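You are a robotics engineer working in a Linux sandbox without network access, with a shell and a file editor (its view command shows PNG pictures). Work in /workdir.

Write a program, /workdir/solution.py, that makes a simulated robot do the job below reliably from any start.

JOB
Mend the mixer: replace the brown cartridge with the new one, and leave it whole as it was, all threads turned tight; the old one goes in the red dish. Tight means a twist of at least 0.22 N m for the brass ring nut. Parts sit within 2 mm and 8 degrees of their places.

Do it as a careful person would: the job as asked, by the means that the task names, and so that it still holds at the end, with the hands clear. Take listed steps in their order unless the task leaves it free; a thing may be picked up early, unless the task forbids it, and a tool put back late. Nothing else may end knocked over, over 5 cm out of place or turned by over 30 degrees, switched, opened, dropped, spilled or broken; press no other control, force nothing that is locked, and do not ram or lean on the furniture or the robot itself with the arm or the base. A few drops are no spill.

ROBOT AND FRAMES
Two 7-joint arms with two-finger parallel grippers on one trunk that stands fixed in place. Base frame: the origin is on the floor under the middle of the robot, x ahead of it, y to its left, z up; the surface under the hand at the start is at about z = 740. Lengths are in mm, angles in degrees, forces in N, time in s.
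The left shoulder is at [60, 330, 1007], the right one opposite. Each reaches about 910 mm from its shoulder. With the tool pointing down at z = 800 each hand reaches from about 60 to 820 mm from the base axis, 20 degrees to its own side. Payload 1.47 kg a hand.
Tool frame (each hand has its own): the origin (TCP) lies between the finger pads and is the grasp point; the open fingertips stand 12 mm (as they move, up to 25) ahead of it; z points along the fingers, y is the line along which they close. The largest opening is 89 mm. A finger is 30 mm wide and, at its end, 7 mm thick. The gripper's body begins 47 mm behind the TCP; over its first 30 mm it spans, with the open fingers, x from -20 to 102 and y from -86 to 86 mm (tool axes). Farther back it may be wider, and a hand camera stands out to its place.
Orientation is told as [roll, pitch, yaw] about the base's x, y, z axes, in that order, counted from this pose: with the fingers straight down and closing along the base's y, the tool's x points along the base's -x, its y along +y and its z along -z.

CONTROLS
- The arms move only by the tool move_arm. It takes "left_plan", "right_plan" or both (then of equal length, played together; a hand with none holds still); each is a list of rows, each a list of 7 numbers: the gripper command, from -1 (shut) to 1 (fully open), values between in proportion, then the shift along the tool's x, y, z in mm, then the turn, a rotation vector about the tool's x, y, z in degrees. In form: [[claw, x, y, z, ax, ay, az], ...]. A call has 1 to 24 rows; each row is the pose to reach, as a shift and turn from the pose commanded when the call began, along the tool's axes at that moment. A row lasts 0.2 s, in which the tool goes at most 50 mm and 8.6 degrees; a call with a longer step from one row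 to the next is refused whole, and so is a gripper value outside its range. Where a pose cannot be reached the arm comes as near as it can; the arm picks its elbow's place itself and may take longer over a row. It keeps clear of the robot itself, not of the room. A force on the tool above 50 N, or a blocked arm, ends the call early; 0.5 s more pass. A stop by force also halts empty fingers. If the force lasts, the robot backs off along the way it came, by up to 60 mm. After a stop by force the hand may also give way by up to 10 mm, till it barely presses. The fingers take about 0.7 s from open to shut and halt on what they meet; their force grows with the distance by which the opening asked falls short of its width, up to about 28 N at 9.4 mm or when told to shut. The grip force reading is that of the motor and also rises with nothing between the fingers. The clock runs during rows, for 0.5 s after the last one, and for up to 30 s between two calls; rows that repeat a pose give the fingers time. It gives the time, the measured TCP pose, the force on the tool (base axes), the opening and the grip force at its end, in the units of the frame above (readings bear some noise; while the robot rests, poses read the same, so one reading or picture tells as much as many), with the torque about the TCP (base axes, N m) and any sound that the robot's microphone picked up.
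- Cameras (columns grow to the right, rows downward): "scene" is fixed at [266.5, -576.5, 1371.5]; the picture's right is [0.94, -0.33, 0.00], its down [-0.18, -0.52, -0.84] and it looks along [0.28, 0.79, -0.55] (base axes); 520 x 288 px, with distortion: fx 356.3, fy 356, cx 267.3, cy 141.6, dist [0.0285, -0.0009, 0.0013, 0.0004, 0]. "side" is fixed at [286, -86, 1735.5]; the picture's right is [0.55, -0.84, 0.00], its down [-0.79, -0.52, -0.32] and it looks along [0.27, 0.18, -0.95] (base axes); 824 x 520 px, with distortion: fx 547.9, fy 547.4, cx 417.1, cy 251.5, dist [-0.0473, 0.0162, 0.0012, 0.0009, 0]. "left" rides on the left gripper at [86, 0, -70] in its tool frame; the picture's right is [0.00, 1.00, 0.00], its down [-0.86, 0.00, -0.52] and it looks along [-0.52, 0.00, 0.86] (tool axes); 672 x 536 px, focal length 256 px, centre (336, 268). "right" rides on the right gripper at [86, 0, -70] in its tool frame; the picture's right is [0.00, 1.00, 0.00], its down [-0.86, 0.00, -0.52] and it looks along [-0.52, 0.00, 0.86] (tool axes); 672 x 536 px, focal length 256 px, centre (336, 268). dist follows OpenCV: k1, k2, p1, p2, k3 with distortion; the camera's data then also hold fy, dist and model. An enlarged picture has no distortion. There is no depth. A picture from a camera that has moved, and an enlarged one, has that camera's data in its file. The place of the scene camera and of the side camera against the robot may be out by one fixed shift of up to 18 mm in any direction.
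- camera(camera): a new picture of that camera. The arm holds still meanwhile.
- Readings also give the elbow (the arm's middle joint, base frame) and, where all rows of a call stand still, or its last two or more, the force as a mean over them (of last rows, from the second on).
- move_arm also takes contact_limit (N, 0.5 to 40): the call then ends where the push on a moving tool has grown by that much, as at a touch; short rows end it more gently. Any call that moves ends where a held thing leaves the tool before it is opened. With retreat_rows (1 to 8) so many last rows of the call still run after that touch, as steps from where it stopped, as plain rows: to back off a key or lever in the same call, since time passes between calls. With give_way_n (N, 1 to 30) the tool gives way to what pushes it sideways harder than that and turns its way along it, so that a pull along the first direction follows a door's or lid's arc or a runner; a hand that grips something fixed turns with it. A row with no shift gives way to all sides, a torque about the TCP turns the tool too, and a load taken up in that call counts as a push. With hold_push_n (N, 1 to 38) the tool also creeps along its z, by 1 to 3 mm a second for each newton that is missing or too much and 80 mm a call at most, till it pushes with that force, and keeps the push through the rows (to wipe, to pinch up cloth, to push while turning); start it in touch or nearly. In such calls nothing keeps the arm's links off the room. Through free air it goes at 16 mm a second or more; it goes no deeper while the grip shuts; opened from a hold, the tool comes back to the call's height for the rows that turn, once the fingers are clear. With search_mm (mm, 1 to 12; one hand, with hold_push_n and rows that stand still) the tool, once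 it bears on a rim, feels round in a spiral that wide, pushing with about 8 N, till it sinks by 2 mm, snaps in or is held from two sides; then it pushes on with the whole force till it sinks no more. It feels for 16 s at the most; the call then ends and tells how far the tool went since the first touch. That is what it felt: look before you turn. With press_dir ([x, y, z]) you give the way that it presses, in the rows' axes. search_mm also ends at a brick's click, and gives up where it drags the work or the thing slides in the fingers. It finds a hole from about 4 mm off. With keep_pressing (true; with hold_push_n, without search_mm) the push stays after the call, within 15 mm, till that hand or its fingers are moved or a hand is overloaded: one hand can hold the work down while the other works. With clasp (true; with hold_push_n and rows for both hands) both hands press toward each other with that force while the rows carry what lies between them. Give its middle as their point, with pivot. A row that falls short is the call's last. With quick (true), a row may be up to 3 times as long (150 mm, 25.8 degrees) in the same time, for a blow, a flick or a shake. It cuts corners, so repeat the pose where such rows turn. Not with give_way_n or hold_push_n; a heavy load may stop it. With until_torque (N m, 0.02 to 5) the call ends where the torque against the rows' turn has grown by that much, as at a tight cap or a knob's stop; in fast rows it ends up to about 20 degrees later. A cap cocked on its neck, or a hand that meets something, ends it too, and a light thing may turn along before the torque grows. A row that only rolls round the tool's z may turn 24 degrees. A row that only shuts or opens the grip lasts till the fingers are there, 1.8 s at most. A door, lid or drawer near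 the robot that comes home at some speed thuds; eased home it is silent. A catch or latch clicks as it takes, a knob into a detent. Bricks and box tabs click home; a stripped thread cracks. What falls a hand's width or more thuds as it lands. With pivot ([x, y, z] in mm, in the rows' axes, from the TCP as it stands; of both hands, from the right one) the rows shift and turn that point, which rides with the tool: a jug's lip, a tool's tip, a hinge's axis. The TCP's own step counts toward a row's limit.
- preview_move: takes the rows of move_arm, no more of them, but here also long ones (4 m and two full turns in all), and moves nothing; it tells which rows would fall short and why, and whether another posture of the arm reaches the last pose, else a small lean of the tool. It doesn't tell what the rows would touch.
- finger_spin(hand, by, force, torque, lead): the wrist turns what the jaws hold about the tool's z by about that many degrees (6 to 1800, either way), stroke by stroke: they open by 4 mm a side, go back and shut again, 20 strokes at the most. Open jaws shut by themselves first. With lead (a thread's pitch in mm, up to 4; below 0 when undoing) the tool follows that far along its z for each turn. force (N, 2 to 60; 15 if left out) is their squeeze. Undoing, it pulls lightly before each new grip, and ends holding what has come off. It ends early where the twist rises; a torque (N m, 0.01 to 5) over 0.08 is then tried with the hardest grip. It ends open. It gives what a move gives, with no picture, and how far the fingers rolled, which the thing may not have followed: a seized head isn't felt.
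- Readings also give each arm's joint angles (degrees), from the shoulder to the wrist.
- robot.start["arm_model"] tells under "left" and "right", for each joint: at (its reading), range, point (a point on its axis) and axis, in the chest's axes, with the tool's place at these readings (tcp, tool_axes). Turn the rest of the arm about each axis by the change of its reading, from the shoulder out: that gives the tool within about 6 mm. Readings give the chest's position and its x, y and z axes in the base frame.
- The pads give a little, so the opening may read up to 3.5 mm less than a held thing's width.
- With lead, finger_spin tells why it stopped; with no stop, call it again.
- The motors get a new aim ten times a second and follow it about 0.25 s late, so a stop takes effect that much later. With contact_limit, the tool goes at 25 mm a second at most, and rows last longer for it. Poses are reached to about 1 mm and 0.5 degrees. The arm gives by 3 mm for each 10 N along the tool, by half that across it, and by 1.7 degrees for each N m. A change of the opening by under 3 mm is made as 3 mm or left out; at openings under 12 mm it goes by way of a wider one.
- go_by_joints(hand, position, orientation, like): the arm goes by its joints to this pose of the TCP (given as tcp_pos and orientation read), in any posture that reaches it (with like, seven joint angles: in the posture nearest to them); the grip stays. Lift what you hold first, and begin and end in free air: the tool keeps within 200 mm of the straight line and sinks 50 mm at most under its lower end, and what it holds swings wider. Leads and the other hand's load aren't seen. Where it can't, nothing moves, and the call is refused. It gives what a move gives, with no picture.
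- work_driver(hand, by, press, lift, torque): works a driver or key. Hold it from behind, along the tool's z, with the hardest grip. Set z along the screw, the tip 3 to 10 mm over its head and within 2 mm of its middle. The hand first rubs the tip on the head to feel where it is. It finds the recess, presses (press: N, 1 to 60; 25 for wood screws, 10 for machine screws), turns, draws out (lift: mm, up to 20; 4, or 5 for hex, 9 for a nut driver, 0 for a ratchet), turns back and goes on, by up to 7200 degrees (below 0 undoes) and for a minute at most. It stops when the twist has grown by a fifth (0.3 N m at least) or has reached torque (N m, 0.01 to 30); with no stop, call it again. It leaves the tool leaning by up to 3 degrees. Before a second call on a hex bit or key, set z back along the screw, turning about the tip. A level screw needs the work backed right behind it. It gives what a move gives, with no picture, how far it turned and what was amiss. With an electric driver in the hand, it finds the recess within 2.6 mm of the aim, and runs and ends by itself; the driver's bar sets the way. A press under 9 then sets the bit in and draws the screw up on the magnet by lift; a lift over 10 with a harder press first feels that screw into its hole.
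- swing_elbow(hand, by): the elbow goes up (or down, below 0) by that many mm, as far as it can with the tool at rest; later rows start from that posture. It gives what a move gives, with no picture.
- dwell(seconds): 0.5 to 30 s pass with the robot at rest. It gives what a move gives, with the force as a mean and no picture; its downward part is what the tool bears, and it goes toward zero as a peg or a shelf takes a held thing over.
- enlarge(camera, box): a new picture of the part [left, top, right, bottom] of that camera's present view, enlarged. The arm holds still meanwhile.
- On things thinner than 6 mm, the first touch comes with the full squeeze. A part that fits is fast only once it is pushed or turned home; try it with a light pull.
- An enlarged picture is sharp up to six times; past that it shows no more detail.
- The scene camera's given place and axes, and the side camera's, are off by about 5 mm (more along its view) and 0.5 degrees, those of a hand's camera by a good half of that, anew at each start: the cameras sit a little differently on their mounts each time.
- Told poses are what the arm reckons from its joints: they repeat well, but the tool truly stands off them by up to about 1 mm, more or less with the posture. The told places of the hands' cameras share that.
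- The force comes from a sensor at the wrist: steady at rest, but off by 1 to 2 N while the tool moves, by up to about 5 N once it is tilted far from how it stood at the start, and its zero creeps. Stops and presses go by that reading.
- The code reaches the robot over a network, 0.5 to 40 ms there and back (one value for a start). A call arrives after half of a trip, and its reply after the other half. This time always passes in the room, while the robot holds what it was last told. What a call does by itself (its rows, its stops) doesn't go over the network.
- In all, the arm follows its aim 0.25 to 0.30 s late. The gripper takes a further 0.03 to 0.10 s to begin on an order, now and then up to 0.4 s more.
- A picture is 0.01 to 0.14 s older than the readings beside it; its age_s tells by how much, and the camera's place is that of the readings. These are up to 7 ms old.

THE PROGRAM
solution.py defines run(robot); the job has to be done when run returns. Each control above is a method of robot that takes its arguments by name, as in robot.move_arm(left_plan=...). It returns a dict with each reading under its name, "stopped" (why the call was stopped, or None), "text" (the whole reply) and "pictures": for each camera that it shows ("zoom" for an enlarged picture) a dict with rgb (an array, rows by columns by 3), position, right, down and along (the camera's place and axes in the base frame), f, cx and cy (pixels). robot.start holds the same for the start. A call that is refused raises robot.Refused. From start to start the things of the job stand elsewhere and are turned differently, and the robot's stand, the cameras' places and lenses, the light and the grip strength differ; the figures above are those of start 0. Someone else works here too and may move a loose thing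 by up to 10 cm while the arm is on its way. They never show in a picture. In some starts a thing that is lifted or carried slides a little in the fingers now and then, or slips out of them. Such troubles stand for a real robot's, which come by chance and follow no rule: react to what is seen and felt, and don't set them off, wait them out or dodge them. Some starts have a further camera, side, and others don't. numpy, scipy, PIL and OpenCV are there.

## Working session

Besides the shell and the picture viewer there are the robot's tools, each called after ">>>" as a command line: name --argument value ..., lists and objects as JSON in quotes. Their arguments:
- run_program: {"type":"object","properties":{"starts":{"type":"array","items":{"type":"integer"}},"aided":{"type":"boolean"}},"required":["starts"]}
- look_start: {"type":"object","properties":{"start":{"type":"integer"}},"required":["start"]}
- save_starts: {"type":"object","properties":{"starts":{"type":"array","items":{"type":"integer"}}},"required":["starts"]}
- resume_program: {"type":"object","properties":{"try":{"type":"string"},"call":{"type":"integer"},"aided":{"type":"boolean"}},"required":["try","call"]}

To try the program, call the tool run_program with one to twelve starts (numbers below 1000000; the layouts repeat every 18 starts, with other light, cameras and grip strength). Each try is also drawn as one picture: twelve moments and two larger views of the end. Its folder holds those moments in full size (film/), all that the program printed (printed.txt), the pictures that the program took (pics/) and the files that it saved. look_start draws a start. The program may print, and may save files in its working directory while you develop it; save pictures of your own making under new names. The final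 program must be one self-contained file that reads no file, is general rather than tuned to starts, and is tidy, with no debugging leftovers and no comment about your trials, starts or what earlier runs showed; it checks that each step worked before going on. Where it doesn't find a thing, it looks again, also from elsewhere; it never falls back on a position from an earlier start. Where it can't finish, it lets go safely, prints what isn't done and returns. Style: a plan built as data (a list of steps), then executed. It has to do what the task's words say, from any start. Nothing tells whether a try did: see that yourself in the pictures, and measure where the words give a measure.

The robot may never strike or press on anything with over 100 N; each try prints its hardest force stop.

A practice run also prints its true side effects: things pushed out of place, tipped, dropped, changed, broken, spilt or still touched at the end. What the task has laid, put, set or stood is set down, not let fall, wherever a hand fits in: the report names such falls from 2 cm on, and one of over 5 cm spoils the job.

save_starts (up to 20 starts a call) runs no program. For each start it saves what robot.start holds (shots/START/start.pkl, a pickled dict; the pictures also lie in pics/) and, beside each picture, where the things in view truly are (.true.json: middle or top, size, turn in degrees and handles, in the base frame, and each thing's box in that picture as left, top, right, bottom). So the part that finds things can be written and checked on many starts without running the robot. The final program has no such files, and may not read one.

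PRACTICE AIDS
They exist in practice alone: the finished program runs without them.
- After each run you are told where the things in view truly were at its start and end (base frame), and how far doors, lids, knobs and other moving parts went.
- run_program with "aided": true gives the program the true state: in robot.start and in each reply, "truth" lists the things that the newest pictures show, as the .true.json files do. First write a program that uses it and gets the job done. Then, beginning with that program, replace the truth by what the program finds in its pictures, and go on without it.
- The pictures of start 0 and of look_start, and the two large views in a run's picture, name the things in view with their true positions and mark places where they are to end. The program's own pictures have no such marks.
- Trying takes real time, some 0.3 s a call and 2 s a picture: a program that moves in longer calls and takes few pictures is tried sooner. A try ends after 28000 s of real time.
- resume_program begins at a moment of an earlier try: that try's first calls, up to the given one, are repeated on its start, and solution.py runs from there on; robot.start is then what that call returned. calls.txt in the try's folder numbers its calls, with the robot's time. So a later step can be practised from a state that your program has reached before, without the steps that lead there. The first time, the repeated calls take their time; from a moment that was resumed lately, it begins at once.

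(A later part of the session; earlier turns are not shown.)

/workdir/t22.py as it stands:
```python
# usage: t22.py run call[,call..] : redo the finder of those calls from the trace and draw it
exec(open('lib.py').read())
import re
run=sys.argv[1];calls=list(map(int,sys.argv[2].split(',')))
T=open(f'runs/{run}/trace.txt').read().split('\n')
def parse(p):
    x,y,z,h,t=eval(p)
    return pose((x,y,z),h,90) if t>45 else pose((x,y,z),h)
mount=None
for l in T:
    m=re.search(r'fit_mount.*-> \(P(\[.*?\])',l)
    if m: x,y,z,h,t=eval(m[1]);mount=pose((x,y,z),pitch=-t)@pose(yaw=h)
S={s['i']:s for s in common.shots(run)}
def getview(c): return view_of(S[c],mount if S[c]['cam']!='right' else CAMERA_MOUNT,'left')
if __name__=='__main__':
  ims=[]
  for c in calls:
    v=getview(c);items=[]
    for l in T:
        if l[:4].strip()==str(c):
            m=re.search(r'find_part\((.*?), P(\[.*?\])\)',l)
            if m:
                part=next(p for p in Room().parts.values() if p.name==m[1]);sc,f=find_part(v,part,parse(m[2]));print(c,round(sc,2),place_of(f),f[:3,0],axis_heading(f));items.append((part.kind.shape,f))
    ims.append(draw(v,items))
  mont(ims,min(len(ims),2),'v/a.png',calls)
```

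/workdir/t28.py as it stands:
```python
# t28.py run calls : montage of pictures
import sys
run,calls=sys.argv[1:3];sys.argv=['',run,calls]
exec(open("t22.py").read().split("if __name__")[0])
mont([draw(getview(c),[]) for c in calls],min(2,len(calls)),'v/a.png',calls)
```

>>> run_program --starts '[0,5,9]'

```text
start 0: the program ran to its end; ended at 1330 s after 794 calls; force stops 0; side effects: none; picture: runs/027_start0/film.png
truly, at the start (base frame, mm): new cartridge middle [554.0, -15.0, 787.0], turned -21.0 degrees; chrome dome cover middle [577.0, 90.0, 867.0], turned -90.0 degrees; chrome mixer lever middle [546.0, 90.0, 891.0], turned -90.0 degrees; red dish top [525.0, -122.0, 753.0], turned -90.0 degrees; mixer tap body middle [553.0, 90.0, 803.0], turned -90.0 degrees; blue work board middle [555.0, 90.0, 744.0], turned -90.0 degrees; red dish middle [525.0, -122.0, 760.0], turned -90.0 degrees
truly, at the end (base frame, mm): new cartridge middle [592.0, 91.0, 878.0], turned -76.0 degrees; brass ring nut middle [633.0, -36.0, 760.0], turned -89.0 degrees; chrome dome cover middle [482.0, 340.0, 759.0], turned -90.0 degrees; chrome mixer lever middle [574.0, 264.0, 762.0], turned -89.0 degrees; brown cartridge middle [524.0, -121.0, 791.0], turned -89.0 degrees; red dish top [525.0, -122.0, 753.0], turned -90.0 degrees; yellow duster middle [570.0, -657.0, 979.0], its own corners [[563.0, -557.0, 892.0], [556.0, -751.0, 898.0], [587.0, -746.0, 898.0], [572.0, -557.0, 905.0]], 8% lying open; red dish middle [525.0, -122.0, 760.0], turned -90.0 degrees
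set the new cartridge in: the new cartridge slipped out of the fingers
set the new cartridge in: the new cartridge is not to be seen
set the new cartridge in: the new cartridge is not to be seen
set the new cartridge in: the new cartridge is not to be seen
set the new cartridge in: the new cartridge is not to be seen
set the new cartridge in: the new cartridge is not to be seen
Not done: set the new cartridge in; screw the ring nut tight; snap the dome on; snap the lever on; see that the old cartridge is in the dish.

start 5: the program ran to its end; ended at 817 s after 516 calls; force stops 0; side effects: none; picture: runs/027_start5/film.png
truly, at the start (base frame, mm): new cartridge middle [568.0, -109.0, 787.0], turned 139.0 degrees; chrome dome cover middle [527.0, 40.0, 867.0], turned -90.0 degrees; chrome mixer lever middle [496.0, 40.0, 891.0], turned -90.0 degrees; red dish top [475.0, -172.0, 753.0], turned -90.0 degrees; red dish middle [475.0, -172.0, 760.0], turned -90.0 degrees; mixer tap body middle [503.0, 40.0, 803.0], turned -90.0 degrees; blue work board middle [505.0, 40.0, 744.0], turned -90.0 degrees
truly, at the end (base frame, mm): new cartridge middle [527.0, 39.0, 857.0], turned -90.0 degrees; chrome dome cover middle [527.0, 40.0, 867.0], turned -91.0 degrees; chrome mixer lever middle [496.0, 40.0, 891.0], turned -90.0 degrees; brown cartridge middle [475.0, -172.0, 791.0], turned -90.0 degrees; red dish top [475.0, -172.0, 753.0], turned -90.0 degrees; red dish middle [475.0, -172.0, 760.0], turned -90.0 degrees; yellow duster middle [520.0, -707.0, 979.0], its own corners [[513.0, -607.0, 892.0], [506.0, -801.0, 898.0], [537.0, -796.0, 898.0], [522.0, -607.0, 905.0]], 8% lying open
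set the new cartridge in: the new cartridge slipped out of the fingers
screw the ring nut tight: the ring nut slipped out of the fingers
snap the dome on: the dome slipped out of the fingers
snap the dome on: the dome slipped out of the fingers
snap the lever on: the lever slipped out of the fingers
The mixer is mended and the old cartridge is in the dish.

start 9: the program ran to its end; ended at 972 s after 563 calls; force stops 0; side effects: none; picture: runs/027_start9/film.png
truly, at the start (base frame, mm): new cartridge middle [702.0, -61.0, 787.0], turned -143.0 degrees; chrome dome cover middle [627.0, 90.0, 867.0], turned -90.0 degrees; chrome mixer lever middle [596.0, 90.0, 891.0], turned -90.0 degrees; red dish top [575.0, -122.0, 753.0], turned -90.0 degrees; mixer tap body middle [603.0, 90.0, 803.0], turned -90.0 degrees; blue work board middle [605.0, 90.0, 744.0], turned -90.0 degrees; red dish middle [575.0, -122.0, 760.0], turned -90.0 degrees
truly, at the end (base frame, mm): new cartridge middle [626.0, 90.0, 857.0], turned -90.0 degrees; chrome dome cover middle [627.0, 90.0, 867.0], turned -92.0 degrees; chrome mixer lever middle [596.0, 90.0, 891.0], turned -90.0 degrees; brown cartridge middle [575.0, -121.0, 791.0], turned -89.0 degrees; red dish top [575.0, -122.0, 753.0], turned -90.0 degrees
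pull off the lever: the lever slipped out of the fingers
set the new cartridge in: the new cartridge slipped out of the fingers
screw the ring nut tight: the ring nut slipped out of the fingers
snap the dome on: the dome slipped out of the fingers
snap the lever on: the lever slipped out of the fingers
The mixer is mended and the old cartridge is in the dish.
```

```bash
cd /workdir; for s in 0 5 9; do echo == $s; awk '/DROP/{p=1;n=0} p{print; n++} /carry_out/{p=0} n>60{p=0}' runs/027_start$s/trace.txt | grep -E "DROP|find_on_tap|unperch|find_in_hand|grip|find_part.*\(0\.[5-9]|touch|!!" | cut -c1-200 | head -70; done
```

```text
== 0
 157  286.5   DROP new cartridge [-0.8  0.6  0. ]
 158  287.6   grip(left, 36) -> None at T[576.4, 90.8, 935.0, 39.5, -0.2, 0.4] w 35.7 F [-0.3, -0.6, 0.0] tw 0.01 poppop
 160  289.8   grip(left, 0) -> None at T[575.6, 91.3, 960.6, 39.5, -0.2, 0.4] w 0.0 F [-0.1, -0.6, 0.0] tw 0.01 poppop
 161  290.9   grip(left, 24) -> None at T[575.7, 91.3, 960.6, 39.5, -0.2, 0.4] w 24.1 F [-0.2, -0.5, 0.0] tw 0.00 poppop
 164  293.5       find_on_tap(new cartridge, P[577.6, 90.3, 857.0, -179.9, 0.0]) -> (0.27, P[573.7, 82.5, 819.0, -179.2, 0.0])
 167  295.4       find_on_tap(new cartridge, P[577.5, 90.3, 857.0, -180.0, 0.0]) -> (0.26, P[573.6, 82.5, 819.0, -179.2, 0.0])
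 170  299.3       find_on_tap(new cartridge, P[577.4, 90.3, 857.0, 179.8, 0.0]) -> (0.14, P[570.3, 82.3, 819.0, 168.4, 0.0])
 173  303.5       find_on_tap(new cartridge, P[575.8, 90.3, 857.0, -179.9, 0.0]) -> (0.22, P[583.4, 91.2, 819.0, -175.6, 0.0])
 173  303.5     !! inspect_tap: Trouble('the new cartridge is not seen in its place on the tap')
 201  332.7     unperch(new cartridge)
 203  342.8       touch(left, T[575.8, 90.3, 914.4, 5.1, 0.0, 0.0], 4, 4) -> False at T[574.9, 90.0, 914.7, 5.1, -0.1, -0.1] w 88.9 F [-0.3, -0.3, 0.0] tw 0.00 poppop
 204  344.3       grip(left, 12) -> None at T[574.7, 90.2, 914.6, 5.1, -0.1, -0.1] w 11.5 F [-0.6, 0.1, 0.8] tw 0.01 poppop
 205  345.9       grip(left, 89.00) -> None at T[575.4, 89.7, 914.4, 5.1, -0.1, 0.0] w 88.9 F [-0.2, -0.4, 0.0] tw 0.00 poppop
 206  346.9     = unperch -> False
== 5
 154  288.9   DROP new cartridge [-0.9 -0.5  0. ]
 155  290.1   grip(left, 36) -> None at T[527.1, 39.3, 938.4, 170.6, -0.3, 0.3] w 35.7 F [0.1, 0.3, 0.0] tw -0.01 poppop
 157  292.2   grip(left, 0) -> None at T[527.5, 39.9, 963.1, 170.6, -0.3, 0.3] w 0.0 F [-0.2, 0.3, -0.2] tw -0.01 poppop
 158  293.3   grip(left, 24) -> None at T[527.5, 39.9, 963.1, 170.6, -0.3, 0.3] w 24.1 F [-0.2, 0.3, -0.2] tw -0.01 poppop
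 162  300.0       find_on_tap(new cartridge, P[527.3, 39.5, 857.0, -180.0, 0.0]) -> (0.22, P[520.0, 46.8, 819.0, -163.1, 0.0])
 165  301.9       find_on_tap(new cartridge, P[527.3, 39.6, 857.0, 180.0, 0.0]) -> (0.26, P[519.5, 47.0, 819.0, -160.2, 0.0])
 168  306.3       find_on_tap(new cartridge, P[527.7, 40.3, 857.0, -179.8, 0.0]) -> (0.21, P[532.9, 33.8, 819.0, 177.6, 0.0])
 171  310.5       find_on_tap(new cartridge, P[527.1, 40.8, 857.0, -179.9, 0.0]) -> (0.33, P[524.1, 33.2, 819.0, 179.0, 0.0])
 171  310.5     !! inspect_tap: Trouble('the new cartridge is not seen in its place on the tap')
 196  337.6     unperch(new cartridge)
 198  346.9       touch(left, T[527.1, 40.8, 914.4, -1.8, 0.0, 0.0], 4, 4) -> False at T[527.8, 40.8, 914.1, -1.5, -0.1, 0.0] w 88.7 F [0.2, 0.2, 0.2] tw -0.01 poppop
 199  348.4       grip(left, 12) -> None at T[528.2, 39.1, 916.3, -1.7, -0.3, -0.3] w 24.1 F [1.8, -2.3, 2.1] tw -0.03 poppop
 200  349.4       grip(left, 0) -> None at T[528.2, 39.2, 916.3, -1.7, -0.2, -0.3] w 24.1 F [1.7, -2.2, 2.2] tw -0.03 poppop
 201  351.3         touch(left, T[527.1, 40.8, 938.4, -1.8, 0.0, 0.0], 9, 4) -> False at T[527.6, 40.4, 938.5, -1.6, 0.1, 0.2] w 24.1 F [0.5, 0.3, -1.0] tw -0.02 poppop
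 202  351.3         find_in_hand(P[526.2, 42.6, 870.2, -179.8, 0.6]) -> (0.67, P[526.6, 41.8, 864.9, -162.4, 14.6])
 204  356.2         find_in_hand(P[580.7, -84.4, 783.3, -140.2, 0.2]) -> (0.73, P[581.4, -84.0, 782.1, -137.1, 0.9])
 251  425.4   DROP ring nut [-0.6  3.5  0. ]
 252  426.6   grip(left, 50.60) -> None at T[525.9, 43.7, 940.0, 0.8, 2.8, -0.2] w 50.5 F [0.3, 0.5, 0.1] tw 0.00 poppop
 254  428.7   grip(left, 0) -> None at T[525.8, 43.8, 965.5, 0.8, 2.7, -0.3] w 0.0 F [0.0, -0.3, 0.2] tw -0.01 poppop
 255  430.1   grip(left, 38.60) -> None at T[525.8, 43.8, 965.5, 0.8, 2.7, -0.3] w 38.9 F [0.0, -0.4, 0.2] tw 0.00 poppop
 258  431.8       find_on_tap(ring nut, P[527.3, 39.7, 857.0, -179.9, 0.0]) -> (0.82, P[527.8, 40.1, 852.7, -179.1, 0.0])
 261  434.1     find_on_tap(ring nut, P[527.2, 39.7, 857.0, -179.9, 0.0]) -> (0.82, P[527.8, 40.1, 852.8, -179.0, 0.0])
 265  448.8   touch(left, T[527.8, 40.1, 884.3, -59.0, 0.0, 0.0], 5, 5) -> False at T[527.6, 39.8, 884.1, -59.1, -0.2, -0.3] w 60.9 F [-0.5, -0.2, 0.1] tw 0.00 poppop
 266  450.0   grip(left, 52.60) -> None at T[527.7, 39.7, 884.2, -59.1, -0.2, -0.3] w 52.8 F [-0.3, -0.2, -0.1] tw -0.01 poppop
 269  452.6   grip(left, 0) -> None at T[527.7, 39.8, 884.3, -59.1, -0.2, -0.3] w 38.0 F [-0.2, 0.0, 0.0] tw -0.01 poppop
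 269  452.6   regrip_nut(ring nut, 330) -> -0.01 at T[527.7, 39.8, 884.3, -59.1, -0.2, -0.3] w 38.0 F [-0.2, 0.0, 0.0] tw -0.01 poppop
 273  470.1   grip(left, 52.60) -> None at T[527.6, 39.2, 883.2, -6.7, 0.1, 0.0] w 52.8 F [0.3, 0.0, 0.4] tw -0.01 poppop
 278  476.8   grip(left, 0) -> None at T[527.5, 39.7, 884.1, -66.8, -0.3, 0.1] w 38.0 F [0.4, -0.1, 0.2] tw -0.01 poppop
 278  476.8   regrip_nut(ring nut, 330) -> -0.01 at T[527.5, 39.7, 884.1, -66.8, -0.3, 0.1] w 38.0 F [0.4, -0.1, 0.2] tw -0.01 poppop
 282  493.4   grip(left, 52.60) -> None at T[527.7, 39.4, 883.0, -6.8, 0.0, -0.4] w 52.5 F [0.1, 0.0, -0.3] tw -0.02 poppop
 289  502.3   grip(left, 0) -> None at T[527.4, 39.5, 883.9, -66.8, 0.1, 0.0] w 38.3 F [0.0, -0.2, 0.2] tw 0.02 poppop
 289  502.3   regrip_nut(ring nut, 330) -> -0.01 at T[527.4, 39.5, 883.9, -66.8, 0.1, 0.0] w 38.3 F [0.0, -0.2, 0.2] tw 0.02 poppop
 293  519.3   grip(left, 52.60) -> None at T[527.7, 39.6, 882.8, -7.1, -0.1, -0.0] w 52.5 F [0.6, -0.1, 0.2] tw -0.01 poppop
 299  526.8   grip(left, 0) -> None at T[527.3, 40.2, 883.7, -67.1, 0.0, 0.2] w 38.3 F [0.4, 0.0, 0.2] tw -0.02 poppop
 299  526.8   regrip_nut(ring nut, 330) -> -0.01 at T[527.3, 40.2, 883.7, -67.1, 0.0, 0.2] w 38.3 F [0.4, 0.0, 0.2] tw -0.02 poppop
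 310  545.4   grip(left, 60.60) -> None at T[527.8, 39.5, 882.6, 104.3, 0.2, 0.2] w 60.9 F [0.7, 0.1, 0.4] tw -0.01 poppop
 314  551.2     find_on_tap(ring nut, P[527.6, 39.2, 857.0, 179.8, 0.0]) -> (0.80, P[527.9, 39.9, 848.0, 165.8, 0.0])
 422  695.7   DROP lever [-0.6 -0.8  0. ]
 423  696.8   grip(left, 56.80) -> None at T[526.4, 39.4, 934.1, 15.4, 0.5, -0.2] w 56.8 F [0.6, 0.0, 0.5] tw -0.01 snap
 425  699.1   grip(left, 0) -> None at T[525.5, 38.9, 959.1, 15.4, 0.5, -0.2] w 0.0 F [0.9, -0.1, 0.4] tw -0.02 snap
 426  700.5   grip(left, 44.80) -> None at T[525.5, 38.9, 959.1, 15.4, 0.5, -0.2] w 44.7 F [1.0, -0.2, 0.4] tw -0.02 snap
 429  702.7       find_on_tap(lever, P[527.0, 39.3, 857.0, 179.8, 0.0]) -> (0.48, P[525.6, 37.2, 879.0, 176.9, 0.0])
 432  704.6       find_on_tap(lever, P[527.5, 39.3, 857.0, 179.7, 0.0]) -> (0.00, P[533.5, 37.5, 879.0, 178.3, 0.0])
 435  708.9       find_on_tap(lever, P[528.1, 40.0, 857.0, 179.9, 0.0]) -> (0.00, P[528.0, 45.8, 879.0, -168.1, 0.0])
 438  713.3       find_on_tap(lever, P[527.3, 40.1, 857.0, 179.9, 0.0]) -> (0.39, P[520.8, 39.2, 879.0, -178.3, 0.0])
 438  713.3     !! inspect_tap: Trouble('the lever is not seen in its place on the tap')
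 460  736.2     unperch(lever)
 462  745.0       touch(left, T[527.3, 40.1, 918.2, -1.8, 0.0, 0.0], 4, 4) -> False at T[527.1, 40.2, 918.3, -1.9, -0.3, -0.1] w 88.4 F [0.2, -0.1, 0.3] tw -0.02 snap
 463  746.4       grip(left, 32.80) -> None at T[527.1, 39.9, 918.6, -1.9, -0.3, -0.2] w 44.7 F [0.6, -0.8, 0.4] tw -0.02 snap
 464  747.3       grip(left, 0) -> None at T[527.1, 39.9, 918.5, -1.9, -0.3, -0.2] w 44.7 F [0.9, -1.1, 0.5] tw -0.02 snap
 465  748.9         touch(left, T[527.3, 40.1, 937.2, -1.8, 0.0, 0.0], 16, 4) -> False at T[527.0, 40.4, 938.4, -1.9, -0.4, -0.2] w 44.7 F [0.5, 0.4, -0.7] tw -0.02 snap
 466  748.9         find_in_hand(P[527.3, 40.6, 909.9, 179.9, 0.1]) -> (0.76, P[529.2, 40.3, 903.9, 179.9, 11.0])
 468  753.8         find_in_hand(P[430.1, 190.6, 783.3, -150.1, 0.6]) -> (0.78, P[430.3, 190.7, 783.3, -150.2, 0.6])
 470  759.4         touch(left, T[433.6, 192.8, 772.4, 28.2, 10.8, -0.4], 3, 2.50) -> True at T[434.3, 192.8, 783.0, 28.1, 10.7, -0.7] w 44.7 F [-0.4, -0.5, 1.2] tw -0.02 snap
 471  760.5           grip(left, 66.80) -> None at T[434.3, 192.8, 783.0, 28.1, 10.7, -0.7] w 67.3 F [-0.1, -0.4, 0.8] tw -0.03 snap
 473  761.5         find_part(lever, P[429.9, 190.6, 749.0, -150.0, 0.0]) -> (0.77, P[430.5, 190.2, 749.1, -149.8, 0.0])
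== 9
 176  332.8   DROP new cartridge [-0.1  1.   0. ]
 177  334.0   grip(left, 36) -> None at T[627.8, 91.2, 934.1, 144.2, 0.2, 0.4] w 35.6 F [0.5, 0.6, -0.2] tw 0.01 popthudpop
 179  336.1   grip(left, 0) -> None at T[627.6, 91.3, 958.8, 144.1, 0.3, 0.4] w 0.0 F [0.5, 0.6, -0.1] tw 0.00 popthudpop
 180  337.5   grip(left, 24) -> None at T[627.6, 91.3, 958.8, 144.1, 0.3, 0.4] w 24.1 F [0.5, 0.5, -0.1] tw 0.01 popthudpop
 183  342.9       find_on_tap(new cartridge, P[626.6, 89.4, 857.0, 179.9, 0.0]) -> (0.26, P[630.8, 95.8, 819.0, -175.1, 0.0])
 186  344.9       find_on_tap(new cartridge, P[626.6, 89.5, 857.0, 179.9, 0.0]) -> (0.26, P[630.7, 95.5, 819.0, -175.3, 0.0])
 189  349.1       find_on_tap(new cartridge, P[627.6, 89.6, 857.0, 179.9, 0.0]) -> (0.23, P[634.8, 89.1, 819.0, 175.3, 0.0])
 192  353.5       find_on_tap(new cartridge, P[625.9, 90.7, 857.0, 179.9, 0.0]) -> (0.31, P[627.6, 86.4, 819.0, -177.6, 0.0])
 192  353.5     !! inspect_tap: Trouble('the new cartridge is not seen in its place on the tap')
 223  384.3     unperch(new cartridge)
 225  395.8       touch(left, T[625.9, 90.7, 914.4, 7.1, 0.0, 0.0], 4, 4) -> False at T[626.5, 90.5, 914.5, 6.8, 0.3, -0.1] w 88.8 F [0.7, 0.8, 0.1] tw 0.01 popthudpop
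 226  397.4       grip(left, 12) -> None at T[626.5, 90.5, 914.9, 7.2, 0.3, -0.1] w 23.8 F [0.6, 0.5, 0.3] tw 0.02 popthudpop
 227  398.3       grip(left, 0) -> None at T[626.5, 90.5, 914.9, 7.2, 0.3, -0.1] w 23.8 F [0.6, 0.4, 0.5] tw 0.02 popthudpop
 228  400.3         touch(left, T[625.9, 90.7, 938.4, 7.1, 0.0, 0.0], 9, 4) -> False at T[625.9, 90.8, 938.2, 7.2, 0.3, -0.1] w 23.8 F [0.6, 0.9, -0.9] tw 0.01 popthudpop
 229  400.3         find_in_hand(P[625.3, 91.0, 871.3, 179.9, 0.0]) -> (0.71, P[625.4, 90.2, 865.2, -143.4, 17.5]) cpu 20.7
 280  502.8   DROP ring nut [-2.5  1.   0. ]
 281  504.0   grip(left, 50.60) -> None at T[625.1, 90.7, 936.8, 126.3, -0.6, -0.3] w 50.8 F [0.6, 0.6, -0.5] tw 0.01 popthudpop
 283  506.1   grip(left, 0) -> None at T[624.9, 90.5, 961.9, 126.4, -0.5, -0.3] w 0.0 F [0.6, 0.7, -0.5] tw 0.01 popthudpop
 284  507.5   grip(left, 38.60) -> None at T[624.9, 90.5, 961.9, 126.4, -0.5, -0.3] w 38.9 F [0.4, 0.7, -0.5] tw 0.01 popthudpop
 287  512.5       find_on_tap(ring nut, P[626.6, 89.9, 857.0, 179.8, 0.0]) -> (0.84, P[627.6, 90.4, 852.8, 174.6, 0.0])
 290  514.6     find_on_tap(ring nut, P[626.5, 89.5, 857.0, 179.8, 0.0]) -> (0.86, P[627.5, 90.1, 852.8, 174.4, 0.0])
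 293  528.5   touch(left, T[627.5, 90.1, 884.3, -65.6, 0.0, 0.0], 5, 5) -> False at T[627.9, 90.1, 884.4, -65.6, 0.1, 0.0] w 60.4 F [0.6, 0.6, -0.3] tw 0.02 popthudpop
 294  529.7   grip(left, 52.60) -> None at T[628.7, 90.0, 884.6, -65.6, 0.1, 0.0] w 52.5 F [0.5, 0.7, -0.3] tw 0.02 popthudpop
 298  533.7   grip(left, 0) -> None at T[627.2, 90.0, 884.2, -65.6, 0.1, 0.0] w 38.9 F [0.3, 0.5, -0.5] tw 0.01 popthudpop
 298  533.7   regrip_nut(ring nut, 330) -> 0.02 at T[627.2, 90.0, 884.2, -65.6, 0.1, 0.0] w 38.9 F [0.3, 0.5, -0.5] tw 0.01 popthudpop
 302  551.2   grip(left, 52.60) -> None at T[627.4, 90.0, 882.7, 2.0, 0.0, -0.1] w 52.5 F [0.4, 0.8, -0.4] tw 0.01 popthudpop
 307  558.2   grip(left, 0) -> None at T[627.3, 89.8, 884.0, -58.0, 0.0, 0.1] w 38.0 F [0.6, 0.5, -0.4] tw 0.00 popthudpop
 307  558.2   regrip_nut(ring nut, 330) -> 0.02 at T[627.3, 89.8, 884.0, -58.0, 0.0, 0.1] w 38.0 F [0.6, 0.5, -0.4] tw 0.00 popthudpop
 311  574.7   grip(left, 52.60) -> None at T[627.3, 90.1, 882.4, 2.1, 0.0, 0.1] w 52.8 F [0.5, 0.5, -0.5] tw 0.00 popthudpop
 316  582.2   grip(left, 0) -> None at T[626.9, 90.3, 883.7, -57.7, -0.1, 0.2] w 38.0 F [-1.2, 0.8, 0.3] tw 0.02 popthudpop
 316  582.2   regrip_nut(ring nut, 330) -> 0.01 at T[626.9, 90.3, 883.7, -57.7, -0.1, 0.2] w 38.0 F [-1.2, 0.8, 0.3] tw 0.02 popthudpop
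 320  598.9   grip(left, 52.60) -> None at T[626.8, 90.0, 882.6, 2.1, 0.0, 0.2] w 52.5 F [0.3, 0.4, -0.5] tw 0.02 popthudpop
 325  605.9   grip(left, 0) -> None at T[627.2, 90.0, 884.1, -58.0, -0.2, 0.3] w 38.0 F [-0.3, 0.4, -0.4] tw 0.01 popthudpop
 325  605.9   regrip_nut(ring nut, 330) -> 0.02 at T[627.2, 90.0, 884.1, -58.0, -0.2, 0.3] w 38.0 F [-0.3, 0.4, -0.4] tw 0.01 popthudpop
 336  624.9   grip(left, 60.60) -> None at T[627.3, 90.2, 883.2, 99.6, -0.2, 0.1] w 60.4 F [0.3, 0.4, -0.4] tw 0.02 popthudpop
 340  630.3     find_on_tap(ring nut, P[626.7, 89.7, 857.0, 179.5, 0.0]) -> (0.79, P[627.5, 90.1, 848.0, 160.5, 0.0])
 356  651.7   DROP dome [ 3.5 -0.2  0. ]
 357  652.9   grip(left, 59.20) -> None at T[631.3, 89.9, 936.5, 29.5, -0.2, 0.5] w 59.7 F [0.2, 0.5, -0.5] tw 0.00 popthudpop
 359  655.0   grip(left, 0) -> None at T[631.1, 90.0, 961.9, 29.5, -0.2, 0.4] w 0.0 F [0.1, 0.4, -0.5] tw 0.01 popthudpop
 360  656.4   grip(left, 47.20) -> None at T[631.1, 90.0, 961.9, 29.5, -0.2, 0.4] w 46.5 F [0.1, 0.4, -0.6] tw 0.01 popthudpop
 363  658.6       find_on_tap(dome, P[626.8, 89.6, 857.0, 179.6, 0.0]) -> (0.24, P[633.2, 90.4, 858.0, 179.6, 0.0])
 366  660.4       find_on_tap(dome, P[626.7, 89.9, 857.0, 179.6, 0.0]) -> (0.24, P[632.9, 90.5, 858.0, 179.6, 0.0])
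 369  664.7       find_on_tap(dome, P[627.8, 89.8, 857.0, 179.7, 0.0]) -> (0.35, P[626.8, 85.0, 858.0, 179.7, 0.0])
 372  669.0       find_on_tap(dome, P[625.8, 90.8, 857.0, 179.7, 0.0]) -> (0.50, P[632.1, 89.6, 858.0, 179.7, 0.0])
 372  669.0     !! inspect_tap: Trouble('the dome is not seen in its place on the tap')
 471  849.4   DROP lever [0. 1. 0.]
 472  850.5   grip(left, 56.80) -> None at T[627.9, 91.2, 933.5, 14.1, 0.6, 0.3] w 56.8 F [0.4, 0.1, -0.3] tw 0.02 snap
 474  853.1   grip(left, 0) -> None at T[627.9, 90.8, 958.1, 14.1, 0.6, 0.3] w 0.0 F [0.6, 0.3, -0.2] tw 0.02 snap
 475  854.5   grip(left, 44.80) -> None at T[627.9, 90.7, 958.0, 14.1, 0.6, 0.3] w 44.9 F [0.6, 0.3, -0.2] tw 0.02 snap
 478  856.2       find_on_tap(lever, P[626.9, 89.7, 857.0, 179.6, 0.0]) -> (0.00, P[632.3, 90.9, 879.0, 179.3, 0.0])
 481  858.3       find_on_tap(lever, P[626.8, 89.6, 857.0, 179.6, 0.0]) -> (0.00, P[632.3, 91.0, 879.0, -180.0, 0.0])
 484  862.3       find_on_tap(lever, P[627.8, 87.7, 857.0, 179.6, 0.0]) -> (0.00, P[626.8, 95.5, 879.0, -172.8, 0.0])
 487  866.3       find_on_tap(lever, P[626.0, 90.7, 857.0, 179.7, 0.0]) -> (0.40, P[620.2, 90.4, 879.0, 173.5, 0.0])
 487  866.3     !! inspect_tap: Trouble('the lever is not seen in its place on the tap')
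 509  891.0     unperch(lever)
 511  900.1       touch(left, T[626.0, 90.7, 918.2, 7.1, 0.0, 0.0], 4, 4) -> False at T[626.5, 90.3, 918.1, 7.0, 0.0, 0.3] w 88.8 F [0.7, 0.3, -0.3] tw 0.02 snap
 512  901.4       grip(left, 32.80) -> None at T[626.6, 90.3, 918.3, 7.0, -0.1, 0.3] w 45.5 F [1.2, 0.4, 0.2] tw 0.04 snap
 513  902.4       grip(left, 0) -> None at T[626.6, 90.3, 918.2, 7.0, -0.1, 0.3] w 45.5 F [1.4, 0.3, 0.3] tw 0.04 snap
 514  904.0         touch(left, T[626.0, 90.7, 937.2, 7.1, 0.0, 0.0], 16, 4) -> False at T[626.2, 90.3, 936.8, 7.0, 0.0, 0.3] w 45.2 F [0.8, 0.4, -1.4] tw 0.02 snap
 515  904.0         find_in_hand(P[625.5, 90.7, 908.6, 179.7, 0.1]) -> (0.76, P[627.1, 90.0, 902.6, 179.8, 9.4])
 517  909.1         find_in_hand(P[529.1, 238.3, 784.4, -165.0, 0.4]) -> (0.73, P[529.4, 238.0, 784.3, -165.3, 0.5])
 519  915.1         touch(left, T[534.5, 238.1, 772.1, 23.0, 9.1, 4.1], 3, 2.50) -> True at T[534.3, 238.5, 782.9, 23.2, 9.0, 4.3] w 45.2 F [0.4, 0.5, 0.2] tw 0.03 snap
 520  916.3           grip(left, 66.80) -> None at T[534.3, 238.5, 782.9, 23.2, 9.0, 4.3] w 67.3 F [0.7, 0.1, 0.0] tw 0.03 snap
 522  917.3         find_part(lever, P[529.9, 237.7, 749.0, -165.0, 0.0]) -> (0.80, P[529.5, 238.0, 749.0, -164.9, 0.0])
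```

```bash
cd /workdir; for s in 5 9; do echo == $s; awk '/carry_out\(snap the dome/{p=1} /carry_out\(snap the lever/{p=0} p{print}' runs/027_start$s/trace.txt | grep -vE "find_flat|settle|travel|find_part.*\(0\.[0-4]" | cut -c1-200 | head -90; done; python t28.py 027_start0 164,170
```

```text
== 5
 314  551.2 carry_out(snap the dome on)
 314  551.2   locate(dome)
 314  551.2   inspect_tap()
 317  553.4     find_on_tap(ring nut, P[527.5, 39.2, 857.0, 179.8, 0.0]) -> (0.79, P[528.0, 39.7, 848.3, 166.1, 0.0])
 317  553.4   = inspect_tap -> 
 317  553.4   locate(dome)
 317  553.4   choose(dome, list1) -> Move(4 left hold P[0.0, -0.0, 28.4, 30.0, 180.0] -> P[528.0, 39.7, 858.0, 179.8, 0.0])
 317  553.4   pick(dome, Move(4 left hold P[0.0, -0.0, 28.4, 30.0, 180.0] -> P[528.0, 39.7, 858.0, 179.8, 0.0]))
 319  558.0     find_part(dome, P[578.5, 290.7, 748.9, 180.0, 0.0]) -> (0.90, P[578.9, 290.2, 748.8, 180.0, 0.0])
 320  559.9     touch(left, T[578.9, 290.2, 777.2, 30.0, 0.0, 0.0], 5, 5) -> False at T[578.4, 290.6, 777.6, 30.0, -0.1, -0.2] w 69.6 F [0.2, -0.1, 0.6] tw 0.00 poppop
 321  559.9     find_part(dome, P[578.9, 290.2, 748.8, 180.0, 0.0]) -> (0.82, P[579.0, 290.8, 748.7, 180.0, 0.0])
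 324  563.3     grip(left, 0) -> None at T[578.5, 290.4, 777.8, 30.1, -0.4, 0.2] w 47.3 F [0.1, 0.1, 0.6] tw 0.01 poppop
 324  563.3     lift(left, dome, 35.00)
 325  565.6       touch(left, T[579.0, 290.8, 812.1, 30.0, 0.0, 0.0], 16, 4) -> False at T[578.9, 290.8, 812.9, 30.1, -0.4, 0.2] w 47.3 F [-0.1, 0.0, -0.3] tw -0.01 poppop
 326  565.6       find_in_hand(P[579.4, 291.2, 783.8, 180.0, 0.0]) -> (0.75, P[579.3, 291.2, 783.7, 180.0, 0.4])
 326  565.6       look_in_hand(left) -> True hold P[0.3, 0.2, 29.2, 30.1, 179.9]
 326  565.6     = lift -> True
 326  565.6   = pick -> True
 327  566.8   STOP stopped in row 2 (left hand): the held thing left the tool; the commanded pose is now the measured one
 328  567.8   grip(left, 0) -> None at T[578.6, 290.8, 844.0, 30.1, -0.3, 0.2] w 0.0 F [0.6, 0.1, 0.2] tw -0.01 poppop
 329  569.1   grip(left, 47.20) -> None at T[578.6, 290.7, 844.0, 30.1, -0.3, 0.2] w 46.7 F [0.6, 0.1, 0.3] tw 0.00 poppop
 329  569.1   locate(dome)
 329  569.1     inspect_tap()
 332  572.5       find_on_tap(dome, P[527.7, 39.2, 857.0, 179.8, 0.0]) -> (0.26, P[523.1, 35.0, 858.0, 179.8, 0.0])
 335  574.3       find_on_tap(dome, P[527.5, 39.5, 857.0, 179.7, 0.0]) -> (0.26, P[523.1, 35.4, 858.0, 179.7, 0.0])
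 338  578.5       find_on_tap(dome, P[528.2, 39.9, 857.0, 180.0, 0.0]) -> (0.35, P[531.8, 34.5, 858.0, 180.0, 0.0])
 341  582.7       find_on_tap(dome, P[527.4, 40.3, 857.0, 179.8, 0.0]) -> (0.26, P[534.3, 36.9, 858.0, 179.8, 0.0])
 341  582.7     !! inspect_tap: Trouble('the dome is not seen in its place on the tap')
 343  588.5     candidates(dome, 0, [579.0, 291.1, 769.0]) -> list4
 344  588.5     find_part(dome, P[579.0, 289.1, 749.0, 179.8, 0.0]) -> (0.81, P[578.8, 290.4, 749.0, 179.8, 0.0])
 344  588.5   inspect_tap()
 347  592.9     find_on_tap(ring nut, P[527.5, 39.3, 857.0, 179.8, 0.0]) -> (0.80, P[528.1, 39.9, 848.3, 165.9, 0.0])
 347  592.9   = inspect_tap -> 
 347  592.9   locate(dome)
 347  592.9   choose(dome, list1) -> Move(4 left hold P[0.0, -0.0, 28.4, 30.0, 180.0] -> P[528.1, 39.9, 858.0, 179.8, 0.0])
 347  592.9   pick(dome, Move(4 left hold P[0.0, -0.0, 28.4, 30.0, 180.0] -> P[528.1, 39.9, 858.0, 179.8, 0.0]))
 349  597.6     find_part(dome, P[578.8, 290.4, 749.0, 179.8, 0.0]) -> (0.90, P[578.5, 290.7, 748.9, 179.8, 0.0])
 350  599.5     touch(left, T[578.5, 290.7, 777.3, 29.8, 0.0, 0.0], 5, 5) -> False at T[578.9, 290.4, 777.0, 29.7, 0.1, -0.0] w 68.7 F [0.3, 0.0, 0.1] tw -0.01 poppop
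 351  599.5     find_part(dome, P[578.5, 290.7, 748.9, 179.8, 0.0]) -> (0.83, P[578.3, 290.6, 748.6, 179.8, 0.0])
 352  601.1     grip(left, 0) -> None at T[578.5, 290.5, 777.1, 29.7, 0.1, -0.0] w 47.3 F [0.2, -0.1, 0.1] tw -0.01 poppop
 352  601.1     lift(left, dome, 35.00)
 353  603.4       touch(left, T[578.5, 290.7, 812.3, 29.8, 0.0, 0.0], 16, 4) -> False at T[578.2, 290.1, 812.4, 29.7, 0.1, -0.0] w 47.3 F [0.0, -0.3, 0.2] tw -0.01 poppop
 354  603.4       find_in_hand(P[578.0, 290.2, 783.9, 179.8, 0.0]) -> (0.73, P[578.3, 290.1, 783.8, 179.8, 0.3])
 354  603.4       look_in_hand(left) -> True hold P[-0.0, 0.1, 28.6, 29.9, 179.7]
 354  603.4     = lift -> True
 354  603.4   = pick -> True
 354  603.4   insert(left)
 355  605.6     HEARD thud
 355  605.6     STOP stopped in row 6 (left hand): the held thing left the tool; the commanded pose is now the measured one
 356  606.6     grip(left, 0) -> None at T[578.5, 290.3, 957.9, 29.8, -0.0, 0.1] w 0.0 F [0.6, -0.2, 0.0] tw -0.02 poppopthud
 357  607.9     grip(left, 47.20) -> None at T[578.5, 290.3, 957.8, 29.8, -0.0, 0.1] w 47.3 F [0.6, -0.2, 0.1] tw -0.02 poppopthud
 357  607.9   !! insert: Trouble('the dome slipped out of the fingers')
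 357  607.9   locate(dome)
 357  607.9     inspect_tap()
 360  610.9       find_on_tap(dome, P[527.4, 39.2, 857.0, 179.7, 0.0]) -> (0.28, P[520.6, 42.8, 858.0, 179.7, 0.0])
 363  612.7       find_on_tap(dome, P[527.5, 39.5, 857.0, 179.8, 0.0]) -> (0.26, P[523.0, 35.4, 858.0, 179.8, 0.0])
 366  616.9       find_on_tap(dome, P[528.2, 40.2, 857.0, 180.0, 0.0]) -> (0.35, P[531.8, 34.7, 858.0, 180.0, 0.0])
 369  621.1       find_on_tap(dome, P[527.4, 40.3, 857.0, 179.8, 0.0]) -> (0.26, P[534.2, 36.7, 858.0, 179.8, 0.0])
 369  621.1     !! inspect_tap: Trouble('the dome is not seen in its place on the tap')
 371  626.9     candidates(dome, 0, [578.6, 290.4, 769.0]) -> list4
 372  626.9     find_part(dome, P[574.6, 288.4, 749.0, 179.8, 0.0]) -> (0.82, P[575.8, 288.0, 749.0, 179.8, 0.0])
 372  626.9   inspect_tap()
 375  631.3     find_on_tap(ring nut, P[527.6, 38.9, 857.0, 179.8, 0.0]) -> (0.80, P[527.9, 39.5, 848.0, 166.0, 0.0])
 375  631.3   = inspect_tap -> 
 375  631.3   locate(dome)
 375  631.3   choose(dome, list1) -> Move(4 left hold P[0.0, -0.0, 28.4, 30.0, 180.0] -> P[527.9, 39.5, 858.0, 179.8, 0.0])
 375  631.3   pick(dome, Move(4 left hold P[0.0, -0.0, 28.4, 30.0, 180.0] -> P[527.9, 39.5, 858.0, 179.8, 0.0]))
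 377  636.0     find_part(dome, P[575.8, 288.0, 749.0, 179.8, 0.0]) -> (0.92, P[575.9, 288.3, 749.0, 179.8, 0.0])
 378  637.9     touch(left, T[575.9, 288.3, 777.4, 29.8, 0.0, 0.0], 5, 5) -> False at T[575.8, 288.7, 777.6, 29.8, -0.1, -0.1] w 68.7 F [0.8, -0.1, 0.5] tw -0.02 poppopthud
 379  637.9     find_part(dome, P[575.9, 288.3, 749.0, 179.8, 0.0]) -> (0.86, P[575.8, 288.4, 749.0, 179.8, 0.0])
 380  639.4     grip(left, 0) -> None at T[575.6, 288.7, 777.5, 29.8, -0.1, -0.1] w 47.3 F [0.3, -0.1, 0.3] tw -0.02 poppopthud
 380  639.4     lift(left, dome, 35.00)
 381  641.8       touch(left, T[575.9, 288.3, 812.4, 29.8, 0.0, 0.0], 16, 4) -> False at T[575.7, 288.4, 812.4, 29.8, -0.1, -0.1] w 47.3 F [0.4, -0.1, -0.1] tw -0.02 poppopthud
 382  641.8       find_in_hand(P[575.9, 288.1, 783.9, 179.8, 0.0]) -> (0.77, P[576.1, 288.6, 783.7, 179.8, 0.3])
 382  641.8       look_in_hand(left) -> True hold P[0.2, 0.0, 28.7, 30.0, 179.7]
 382  641.8     = lift -> True
 382  641.8   = pick -> True
 382  641.8   insert(left)
 384  646.5     find_in_hand(P[527.5, 40.2, 908.6, 179.8, 0.2]) -> (0.71, P[527.0, 39.9, 905.2, 179.9, 0.3])
 384  646.5     look_in_hand(left) -> True hold P[-0.3, -0.2, 32.1, 29.9, 179.9]
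 387  650.5     touch(left, T[528.2, 39.7, 908.1, 29.7, 0.1, 0.0], 5, 4) -> False at T[528.2, 39.5, 908.1, 29.8, 0.3, 0.5] w 47.3 F [0.4, -0.1, 0.0] tw -0.01 poppopthud
 390  654.5     touch(left, T[528.2, 39.7, 879.1, 29.7, 0.1, 0.0], 3, 2.50) -> True at T[528.3, 40.0, 889.9, 29.8, 0.1, -0.2] w 47.3 F [0.0, 0.1, 1.1] tw -0.02 poppopthud
 390  654.5     lower(left, T[528.2, 39.7, 890.1, 29.7, 0.1, 0.0], 2.20) -> -0.24 at T[528.3, 40.0, 889.9, 29.8, 0.1, -0.2] w 47.3 F [0.0, 0.1, 1.1] tw -0.02 poppopthud
 390  654.5     release(left, P[527.9, 39.5, 858.0, 179.8, 0.0])
 391  655.6       grip(left, 69.20) -> None at T[528.3, 40.0, 889.9, 29.8, 0.1, -0.2] w 69.6 F [0.1, -0.4, 0.5] tw -0.01 poppopthud
 392  656.9   inspect_tap()
 395  659.5     find_on_tap(dome, P[527.5, 39.2, 857.0, 179.9, 0.0]) -> (0.83, P[527.9, 39.4, 858.0, 179.9, 0.0])
 395  659.5   = inspect_tap -> 
 396  661.8   grip(left, 28.00) -> None at T[527.8, 38.7, 940.0, -7.1, 0.0, -0.2] w 28.4 F [0.3, 0.0, 0.5] tw -0.01 poppopthud
 398  666.5   touch(left, T[528.1, 40.2, 898.1, -6.9, 0.0, 0.0], 3, 2.50) -> True at T[527.9, 39.6, 903.4, -7.1, 0.0, -0.2] w 28.4 F [0.4, 0.3, 1.4] tw -0.01 
== 9
 340  630.3 carry_out(snap the dome on)
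 340  630.3   locate(dome)
 340  630.3   inspect_tap()
 343  631.9     find_on_tap(ring nut, P[626.8, 89.7, 857.0, 179.6, 0.0]) -> (0.79, P[627.6, 90.2, 848.0, 160.8, 0.0])
 343  631.9   = inspect_tap -> 
 343  631.9   locate(dome)
 343  631.9   choose(dome, list1) -> Move(4 left hold P[0.0, -0.0, 28.4, 30.0, 180.0] -> P[627.6, 90.2, 858.0, 179.6, 0.0])
 343  631.9   pick(dome, Move(4 left hold P[0.0, -0.0, 28.4, 30.0, 180.0] -> P[627.6, 90.2, 858.0, 179.6, 0.0]))
 345  636.7     find_part(dome, P[579.6, 337.7, 748.9, 180.0, 0.0]) -> (0.87, P[579.8, 338.1, 748.9, 180.0, 0.0])
 347  639.4     touch(left, T[579.8, 338.1, 777.3, 30.0, 0.0, 0.0], 5, 5) -> False at T[579.7, 338.2, 777.7, 30.0, 0.0, -0.2] w 69.6 F [0.3, 0.3, -0.3] tw 0.01 popthudpop
 348  639.4     find_part(dome, P[579.8, 338.1, 748.9, 180.0, 0.0]) -> (0.88, P[580.2, 338.1, 749.0, 180.0, 0.0])
 349  641.5     grip(left, 0) -> None at T[579.9, 338.2, 777.9, 29.6, -0.1, -0.2] w 47.2 F [0.2, 0.4, -0.2] tw 0.01 popthudpop
 349  641.5     lift(left, dome, 35.00)
 350  643.9       touch(left, T[579.8, 338.1, 812.3, 30.0, 0.0, 0.0], 16, 4) -> False at T[579.6, 338.0, 812.4, 29.6, -0.1, -0.2] w 47.2 F [0.1, 0.3, -0.8] tw 0.00 popthudpop
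 351  643.9       find_in_hand(P[579.9, 337.9, 783.5, 180.0, 0.0]) -> (0.75, P[579.8, 338.1, 783.5, 180.0, 0.1])
 351  643.9       look_in_hand(left) -> True hold P[0.2, 0.1, 28.9, 29.6, 179.7]
 351  643.9     = lift -> True
 351  643.9   = pick -> True
 353  648.8   find_in_hand(P[630.3, 90.5, 909.4, 179.4, 0.0]) -> (0.73, P[630.4, 90.5, 906.0, 179.4, 0.3])
 353  648.8   look_in_hand(left) -> True hold P[0.3, 0.3, 32.3, 29.6, 179.9]
 356  651.7   DROP dome [ 3.5 -0.2  0. ]
 357  652.9   grip(left, 59.20) -> None at T[631.3, 89.9, 936.5, 29.5, -0.2, 0.5] w 59.7 F [0.2, 0.5, -0.5] tw 0.00 popthudpop
 359  655.0   grip(left, 0) -> None at T[631.1, 90.0, 961.9, 29.5, -0.2, 0.4] w 0.0 F [0.1, 0.4, -0.5] tw 0.01 popthudpop
 360  656.4   grip(left, 47.20) -> None at T[631.1, 90.0, 961.9, 29.5, -0.2, 0.4] w 46.5 F [0.1, 0.4, -0.6] tw 0.01 popthudpop
 360  656.4   locate(dome)
 360  656.4     inspect_tap()
 363  658.6       find_on_tap(dome, P[626.8, 89.6, 857.0, 179.6, 0.0]) -> (0.24, P[633.2, 90.4, 858.0, 179.6, 0.0])
 366  660.4       find_on_tap(dome, P[626.7, 89.9, 857.0, 179.6, 0.0]) -> (0.24, P[632.9, 90.5, 858.0, 179.6, 0.0])
 369  664.7       find_on_tap(dome, P[627.8, 89.8, 857.0, 179.7, 0.0]) -> (0.35, P[626.8, 85.0, 858.0, 179.7, 0.0])
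 372  669.0       find_on_tap(dome, P[625.8, 90.8, 857.0, 179.7, 0.0]) -> (0.50, P[632.1, 89.6, 858.0, 179.7, 0.0])
 372  669.0     !! inspect_tap: Trouble('the dome is not seen in its place on the tap')
 375  676.3     candidates(dome, 0, [631.3, 90.4, 769.0]) -> list5
 380  676.3     candidates(dome, 1, [631.3, 90.4, 769.0]) -> list5 cpu 21.7
 387  707.6     candidates(dome, 0, [631.3, 90.4, 769.0]) -> list5
 392  707.6     candidates(dome, 1, [631.3, 90.4, 769.0]) -> list5 cpu 17.5
 399  734.7     candidates(dome, 0, [645.0, -69.3, 769.0]) -> list5
 404  734.7     candidates(dome, 1, [645.0, -69.3, 769.0]) -> list5 cpu 19.0
 409  734.7     unperch(dome)
 411  763.9       touch(left, T[625.7, 90.8, 901.4, 7.1, 0.0, 0.0], 4, 4) -> False at T[626.3, 90.6, 900.6, 7.3, 0.0, 0.2] w 88.4 F [0.0, 0.3, -0.3] tw 0.02 popthudpop
 412  765.7       grip(left, 35.20) -> None at T[626.0, 90.3, 901.6, 7.3, 0.0, 0.1] w 47.2 F [-0.9, 0.0, 0.6] tw 0.02 popthudpop
 413  766.7       grip(left, 0) -> None at T[626.0, 90.3, 901.6, 7.3, 0.0, 0.1] w 47.2 F [-1.0, -0.4, 0.7] tw 0.01 popthudpop
 413  766.7       lift(left, dome, 36.00)
 414  769.2         touch(left, T[625.7, 90.8, 937.4, 7.1, 0.0, 0.0], 16, 4) -> False at T[626.2, 90.7, 937.6, 7.3, 0.0, 0.2] w 47.2 F [0.1, 0.5, -0.7] tw 0.01 popthudpop
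 415  769.2         find_in_hand(P[625.9, 91.3, 909.0, 179.7, 0.1]) -> (0.80, P[627.0, 90.9, 898.0, 180.0, 12.9])
 415  769.2         look_in_hand(left) -> True hold T[9.7, 0.0, 38.5, -172.4, -12.8, -1.8]
 415  769.2       = lift -> True
 415  769.2       put(left)
 415  769.2         parking(dome) -> list288
 417  774.3         find_in_hand(P[680.0, 263.7, 784.6, -119.8, 0.3]) -> (0.84, P[679.9, 263.7, 784.6, -119.7, 0.3])
 417  774.3         look_in_hand(left) -> True hold T[9.7, -0.1, 38.4, -172.4, -12.9, -2.1]
 417  774.3         parking(dome) -> list288
 419  779.5         touch(left, T[675.0, 254.4, 776.5, 67.6, -12.9, -2.1], 3, 2.50) -> True at T[674.7, 255.3, 787.3, 67.8, -13.1, -1.8] w 47.2 F [-0.1, 0.4, 0.0] tw 0.01 popthudpop
 419  779.5         lower(left, T[675.0, 254.4, 787.5, 67.6, -12.9, -2.1], 4) -> -0.22 at T[674.7, 255.3, 787.3, 67.8, -13.1, -1.8] w 47.2 F [-0.1, 0.4, 0.0] tw 0.01 popthudpop
 419  779.5         release(left, P[679.9, 262.7, 749.0, -120.0, 0.0])
 420  780.9           grip(left, 69.20) -> None at T[674.7, 255.3, 787.3, 67.8, -13.1, -1.8] w 68.6 F [0.1, 0.4, -0.3] tw 0.01 popthudpop
 422  781.8         find_part(dome, P[679.9, 262.7, 749.0, -120.0, 0.0]) -> (0.88, P[679.4, 263.8, 749.0, -120.0, 0.0])
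 422  781.8       = put -> True
 422  781.8     = unperch -> True
 422  781.8     locate(dome)
 422  781.8   inspect_tap()
 425  786.4     find_on_tap(ring nut, P[626.8, 89.8, 857.0, 179.6, 0.0]) -> (0.79, P[627.6, 90.2, 848.2, 160.5, 0.0])
 425  786.4   = inspect_tap -> 
 425  786.4   locate(dome)
 425  786.4   choose(dome, list1) -> Move(8 left hold P[0.0, -0.0, 28.4, 15.0, 180.0] -> P[627.6, 90.2, 858.0, 179.6, 0.0])
 425  786.4   pick(dome, Move(8 left hold P[0.0, -0.0, 28.4, 15.0, 180.0] -> P[627.6, 90.2, 858.0, 179.6, 0.0]))
 427  791.6     find_part(dome, P[679.4, 263.8, 749.0, -120.0, 0.0]) -> (0.92, P[679.6, 263.6, 749.0, -120.0, 0.0])
 428  793.5     touch(left, T[679.6, 263.6, 777.4, 75.0, 0.0, 0.0], 5, 5) -> False at T[679.6, 263.0, 777.4, 75.0, 0.1, -0.2] w 68.6 F [0.4, 0.4, -0.3] tw 0.02 popthudpop
 429  793.5     find_part(dome, P[679.6, 263.6, 749.0, -120.0, 0.0]) -> (0.91, P[679.5, 263.6, 749.0, -120.0, 0.0])
 430  795.8     grip(left, 0) -> None at T[679.5, 263.3, 777.1, 75.0, 0.1, -0.2] w 48.8 F [0.4, 0.5, -0.3] tw 0.01 popthudpop
 430  795.8     lift(left, dome, 35.00)
 431  798.2       touch(left, T[679.6, 263.6, 812.4, 75.0, 0.0, 0.0], 16, 4) -> False at T[679.2, 263.5, 813.2, 75.0, 0.0, -0.2] w 48.8 F [0.1, 0.6, -0.4] tw 0.02 popthudpop
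 432  798.2       find_in_hand(P[679.2, 263.9, 785.1, -120.0, 0.1]) -> (0.80, P[679.3, 264.0, 785.0, -120.0, 0.1])
 432  798.2       look_in_hand(left) -> True hold P[0.4, 0.2, 28.2, 15.0, 179.9]
 432  798.2     = lift -> True
 432  798.2   = pick -> True
 432  798.2   insert(left)
 434  803.3     find_in_hand(P[627.1, 90.1, 909.0, 179.5, 0.1]) -> (0.76, P[627.3, 90.2, 908.9, 179.5, 0.3])
 434  803.3     look_in_hand(left) -> True hold P[0.6, 0.2, 28.3, 15.0, 179.8]
 436  806.6     touch(left, T[627.0, 90.0, 904.3, 14.6, 0.2, -0.1], 5, 4) -> False at T[626.8, 89.8, 904.4, 14.4, -0.1, -0.2] w 48.8 F [0.4, 0.5, -0.4] tw 0.02 popthudpop
 438  809.9     touch(left, T[627.0, 90.0, 875.3, 14.6, 0.2, -0.1], 3, 2.50) -> True at T[626.7, 89.9, 886.3, 14.3, -0.1, -0.2] w 48.8 F [0.5, 0.7, 0.9] tw 0.01 popthudpop
 438  809.9     lower(left, T[627.0, 90.0, 886.3, 14.6, 0.2, -0.1], 2.20) -> -0.02 at T[626.7, 89.9, 886.3, 14.3, -0.1, -0.2] w 48.8 F [0.5, 0.7, 0.9] tw 0.01 popthudpop
 438  809.9     release(left, P[627.6, 90.2, 858.0, 179.6, 0.0])
 439  811.1       grip(left, 69.20) -> None at T[626.7, 89.9, 886.2, 14.3, -0.1, -0.2] w 68.6 F [0.4, 0.5, -0.1] tw 0.03 popthudpop
 440  812.4   inspect_tap()
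 443  814.2     find_on_tap(dome, P[626.5, 89.7, 857.0, 179.6, 0.0]) -> (0.82, P[627.0, 89.6, 858.0, 179.6, 0.0])
 443  814.2   = inspect_tap -> 
 444  816.0   grip(left, 28.00) -> None at T[627.3, 90.8, 939.6, 2.5, -0.1, -0.1] w 27.7 F [0.4, 0.6, -0.3] tw 0.02 popthudpop
 446  820.8   touch(left, T[627.2, 89.0, 898.2, 2.1, 0.0, 0.0], 3, 2.50) -> True at T[627.1, 89.1, 903.3, 2.5, -0.0, -0.1] w 27.7 F [0.2, 0.5, 0.6] tw 0.02 
 453  826.2   HEARD snap
 454  828.0   inspect_tap()
```

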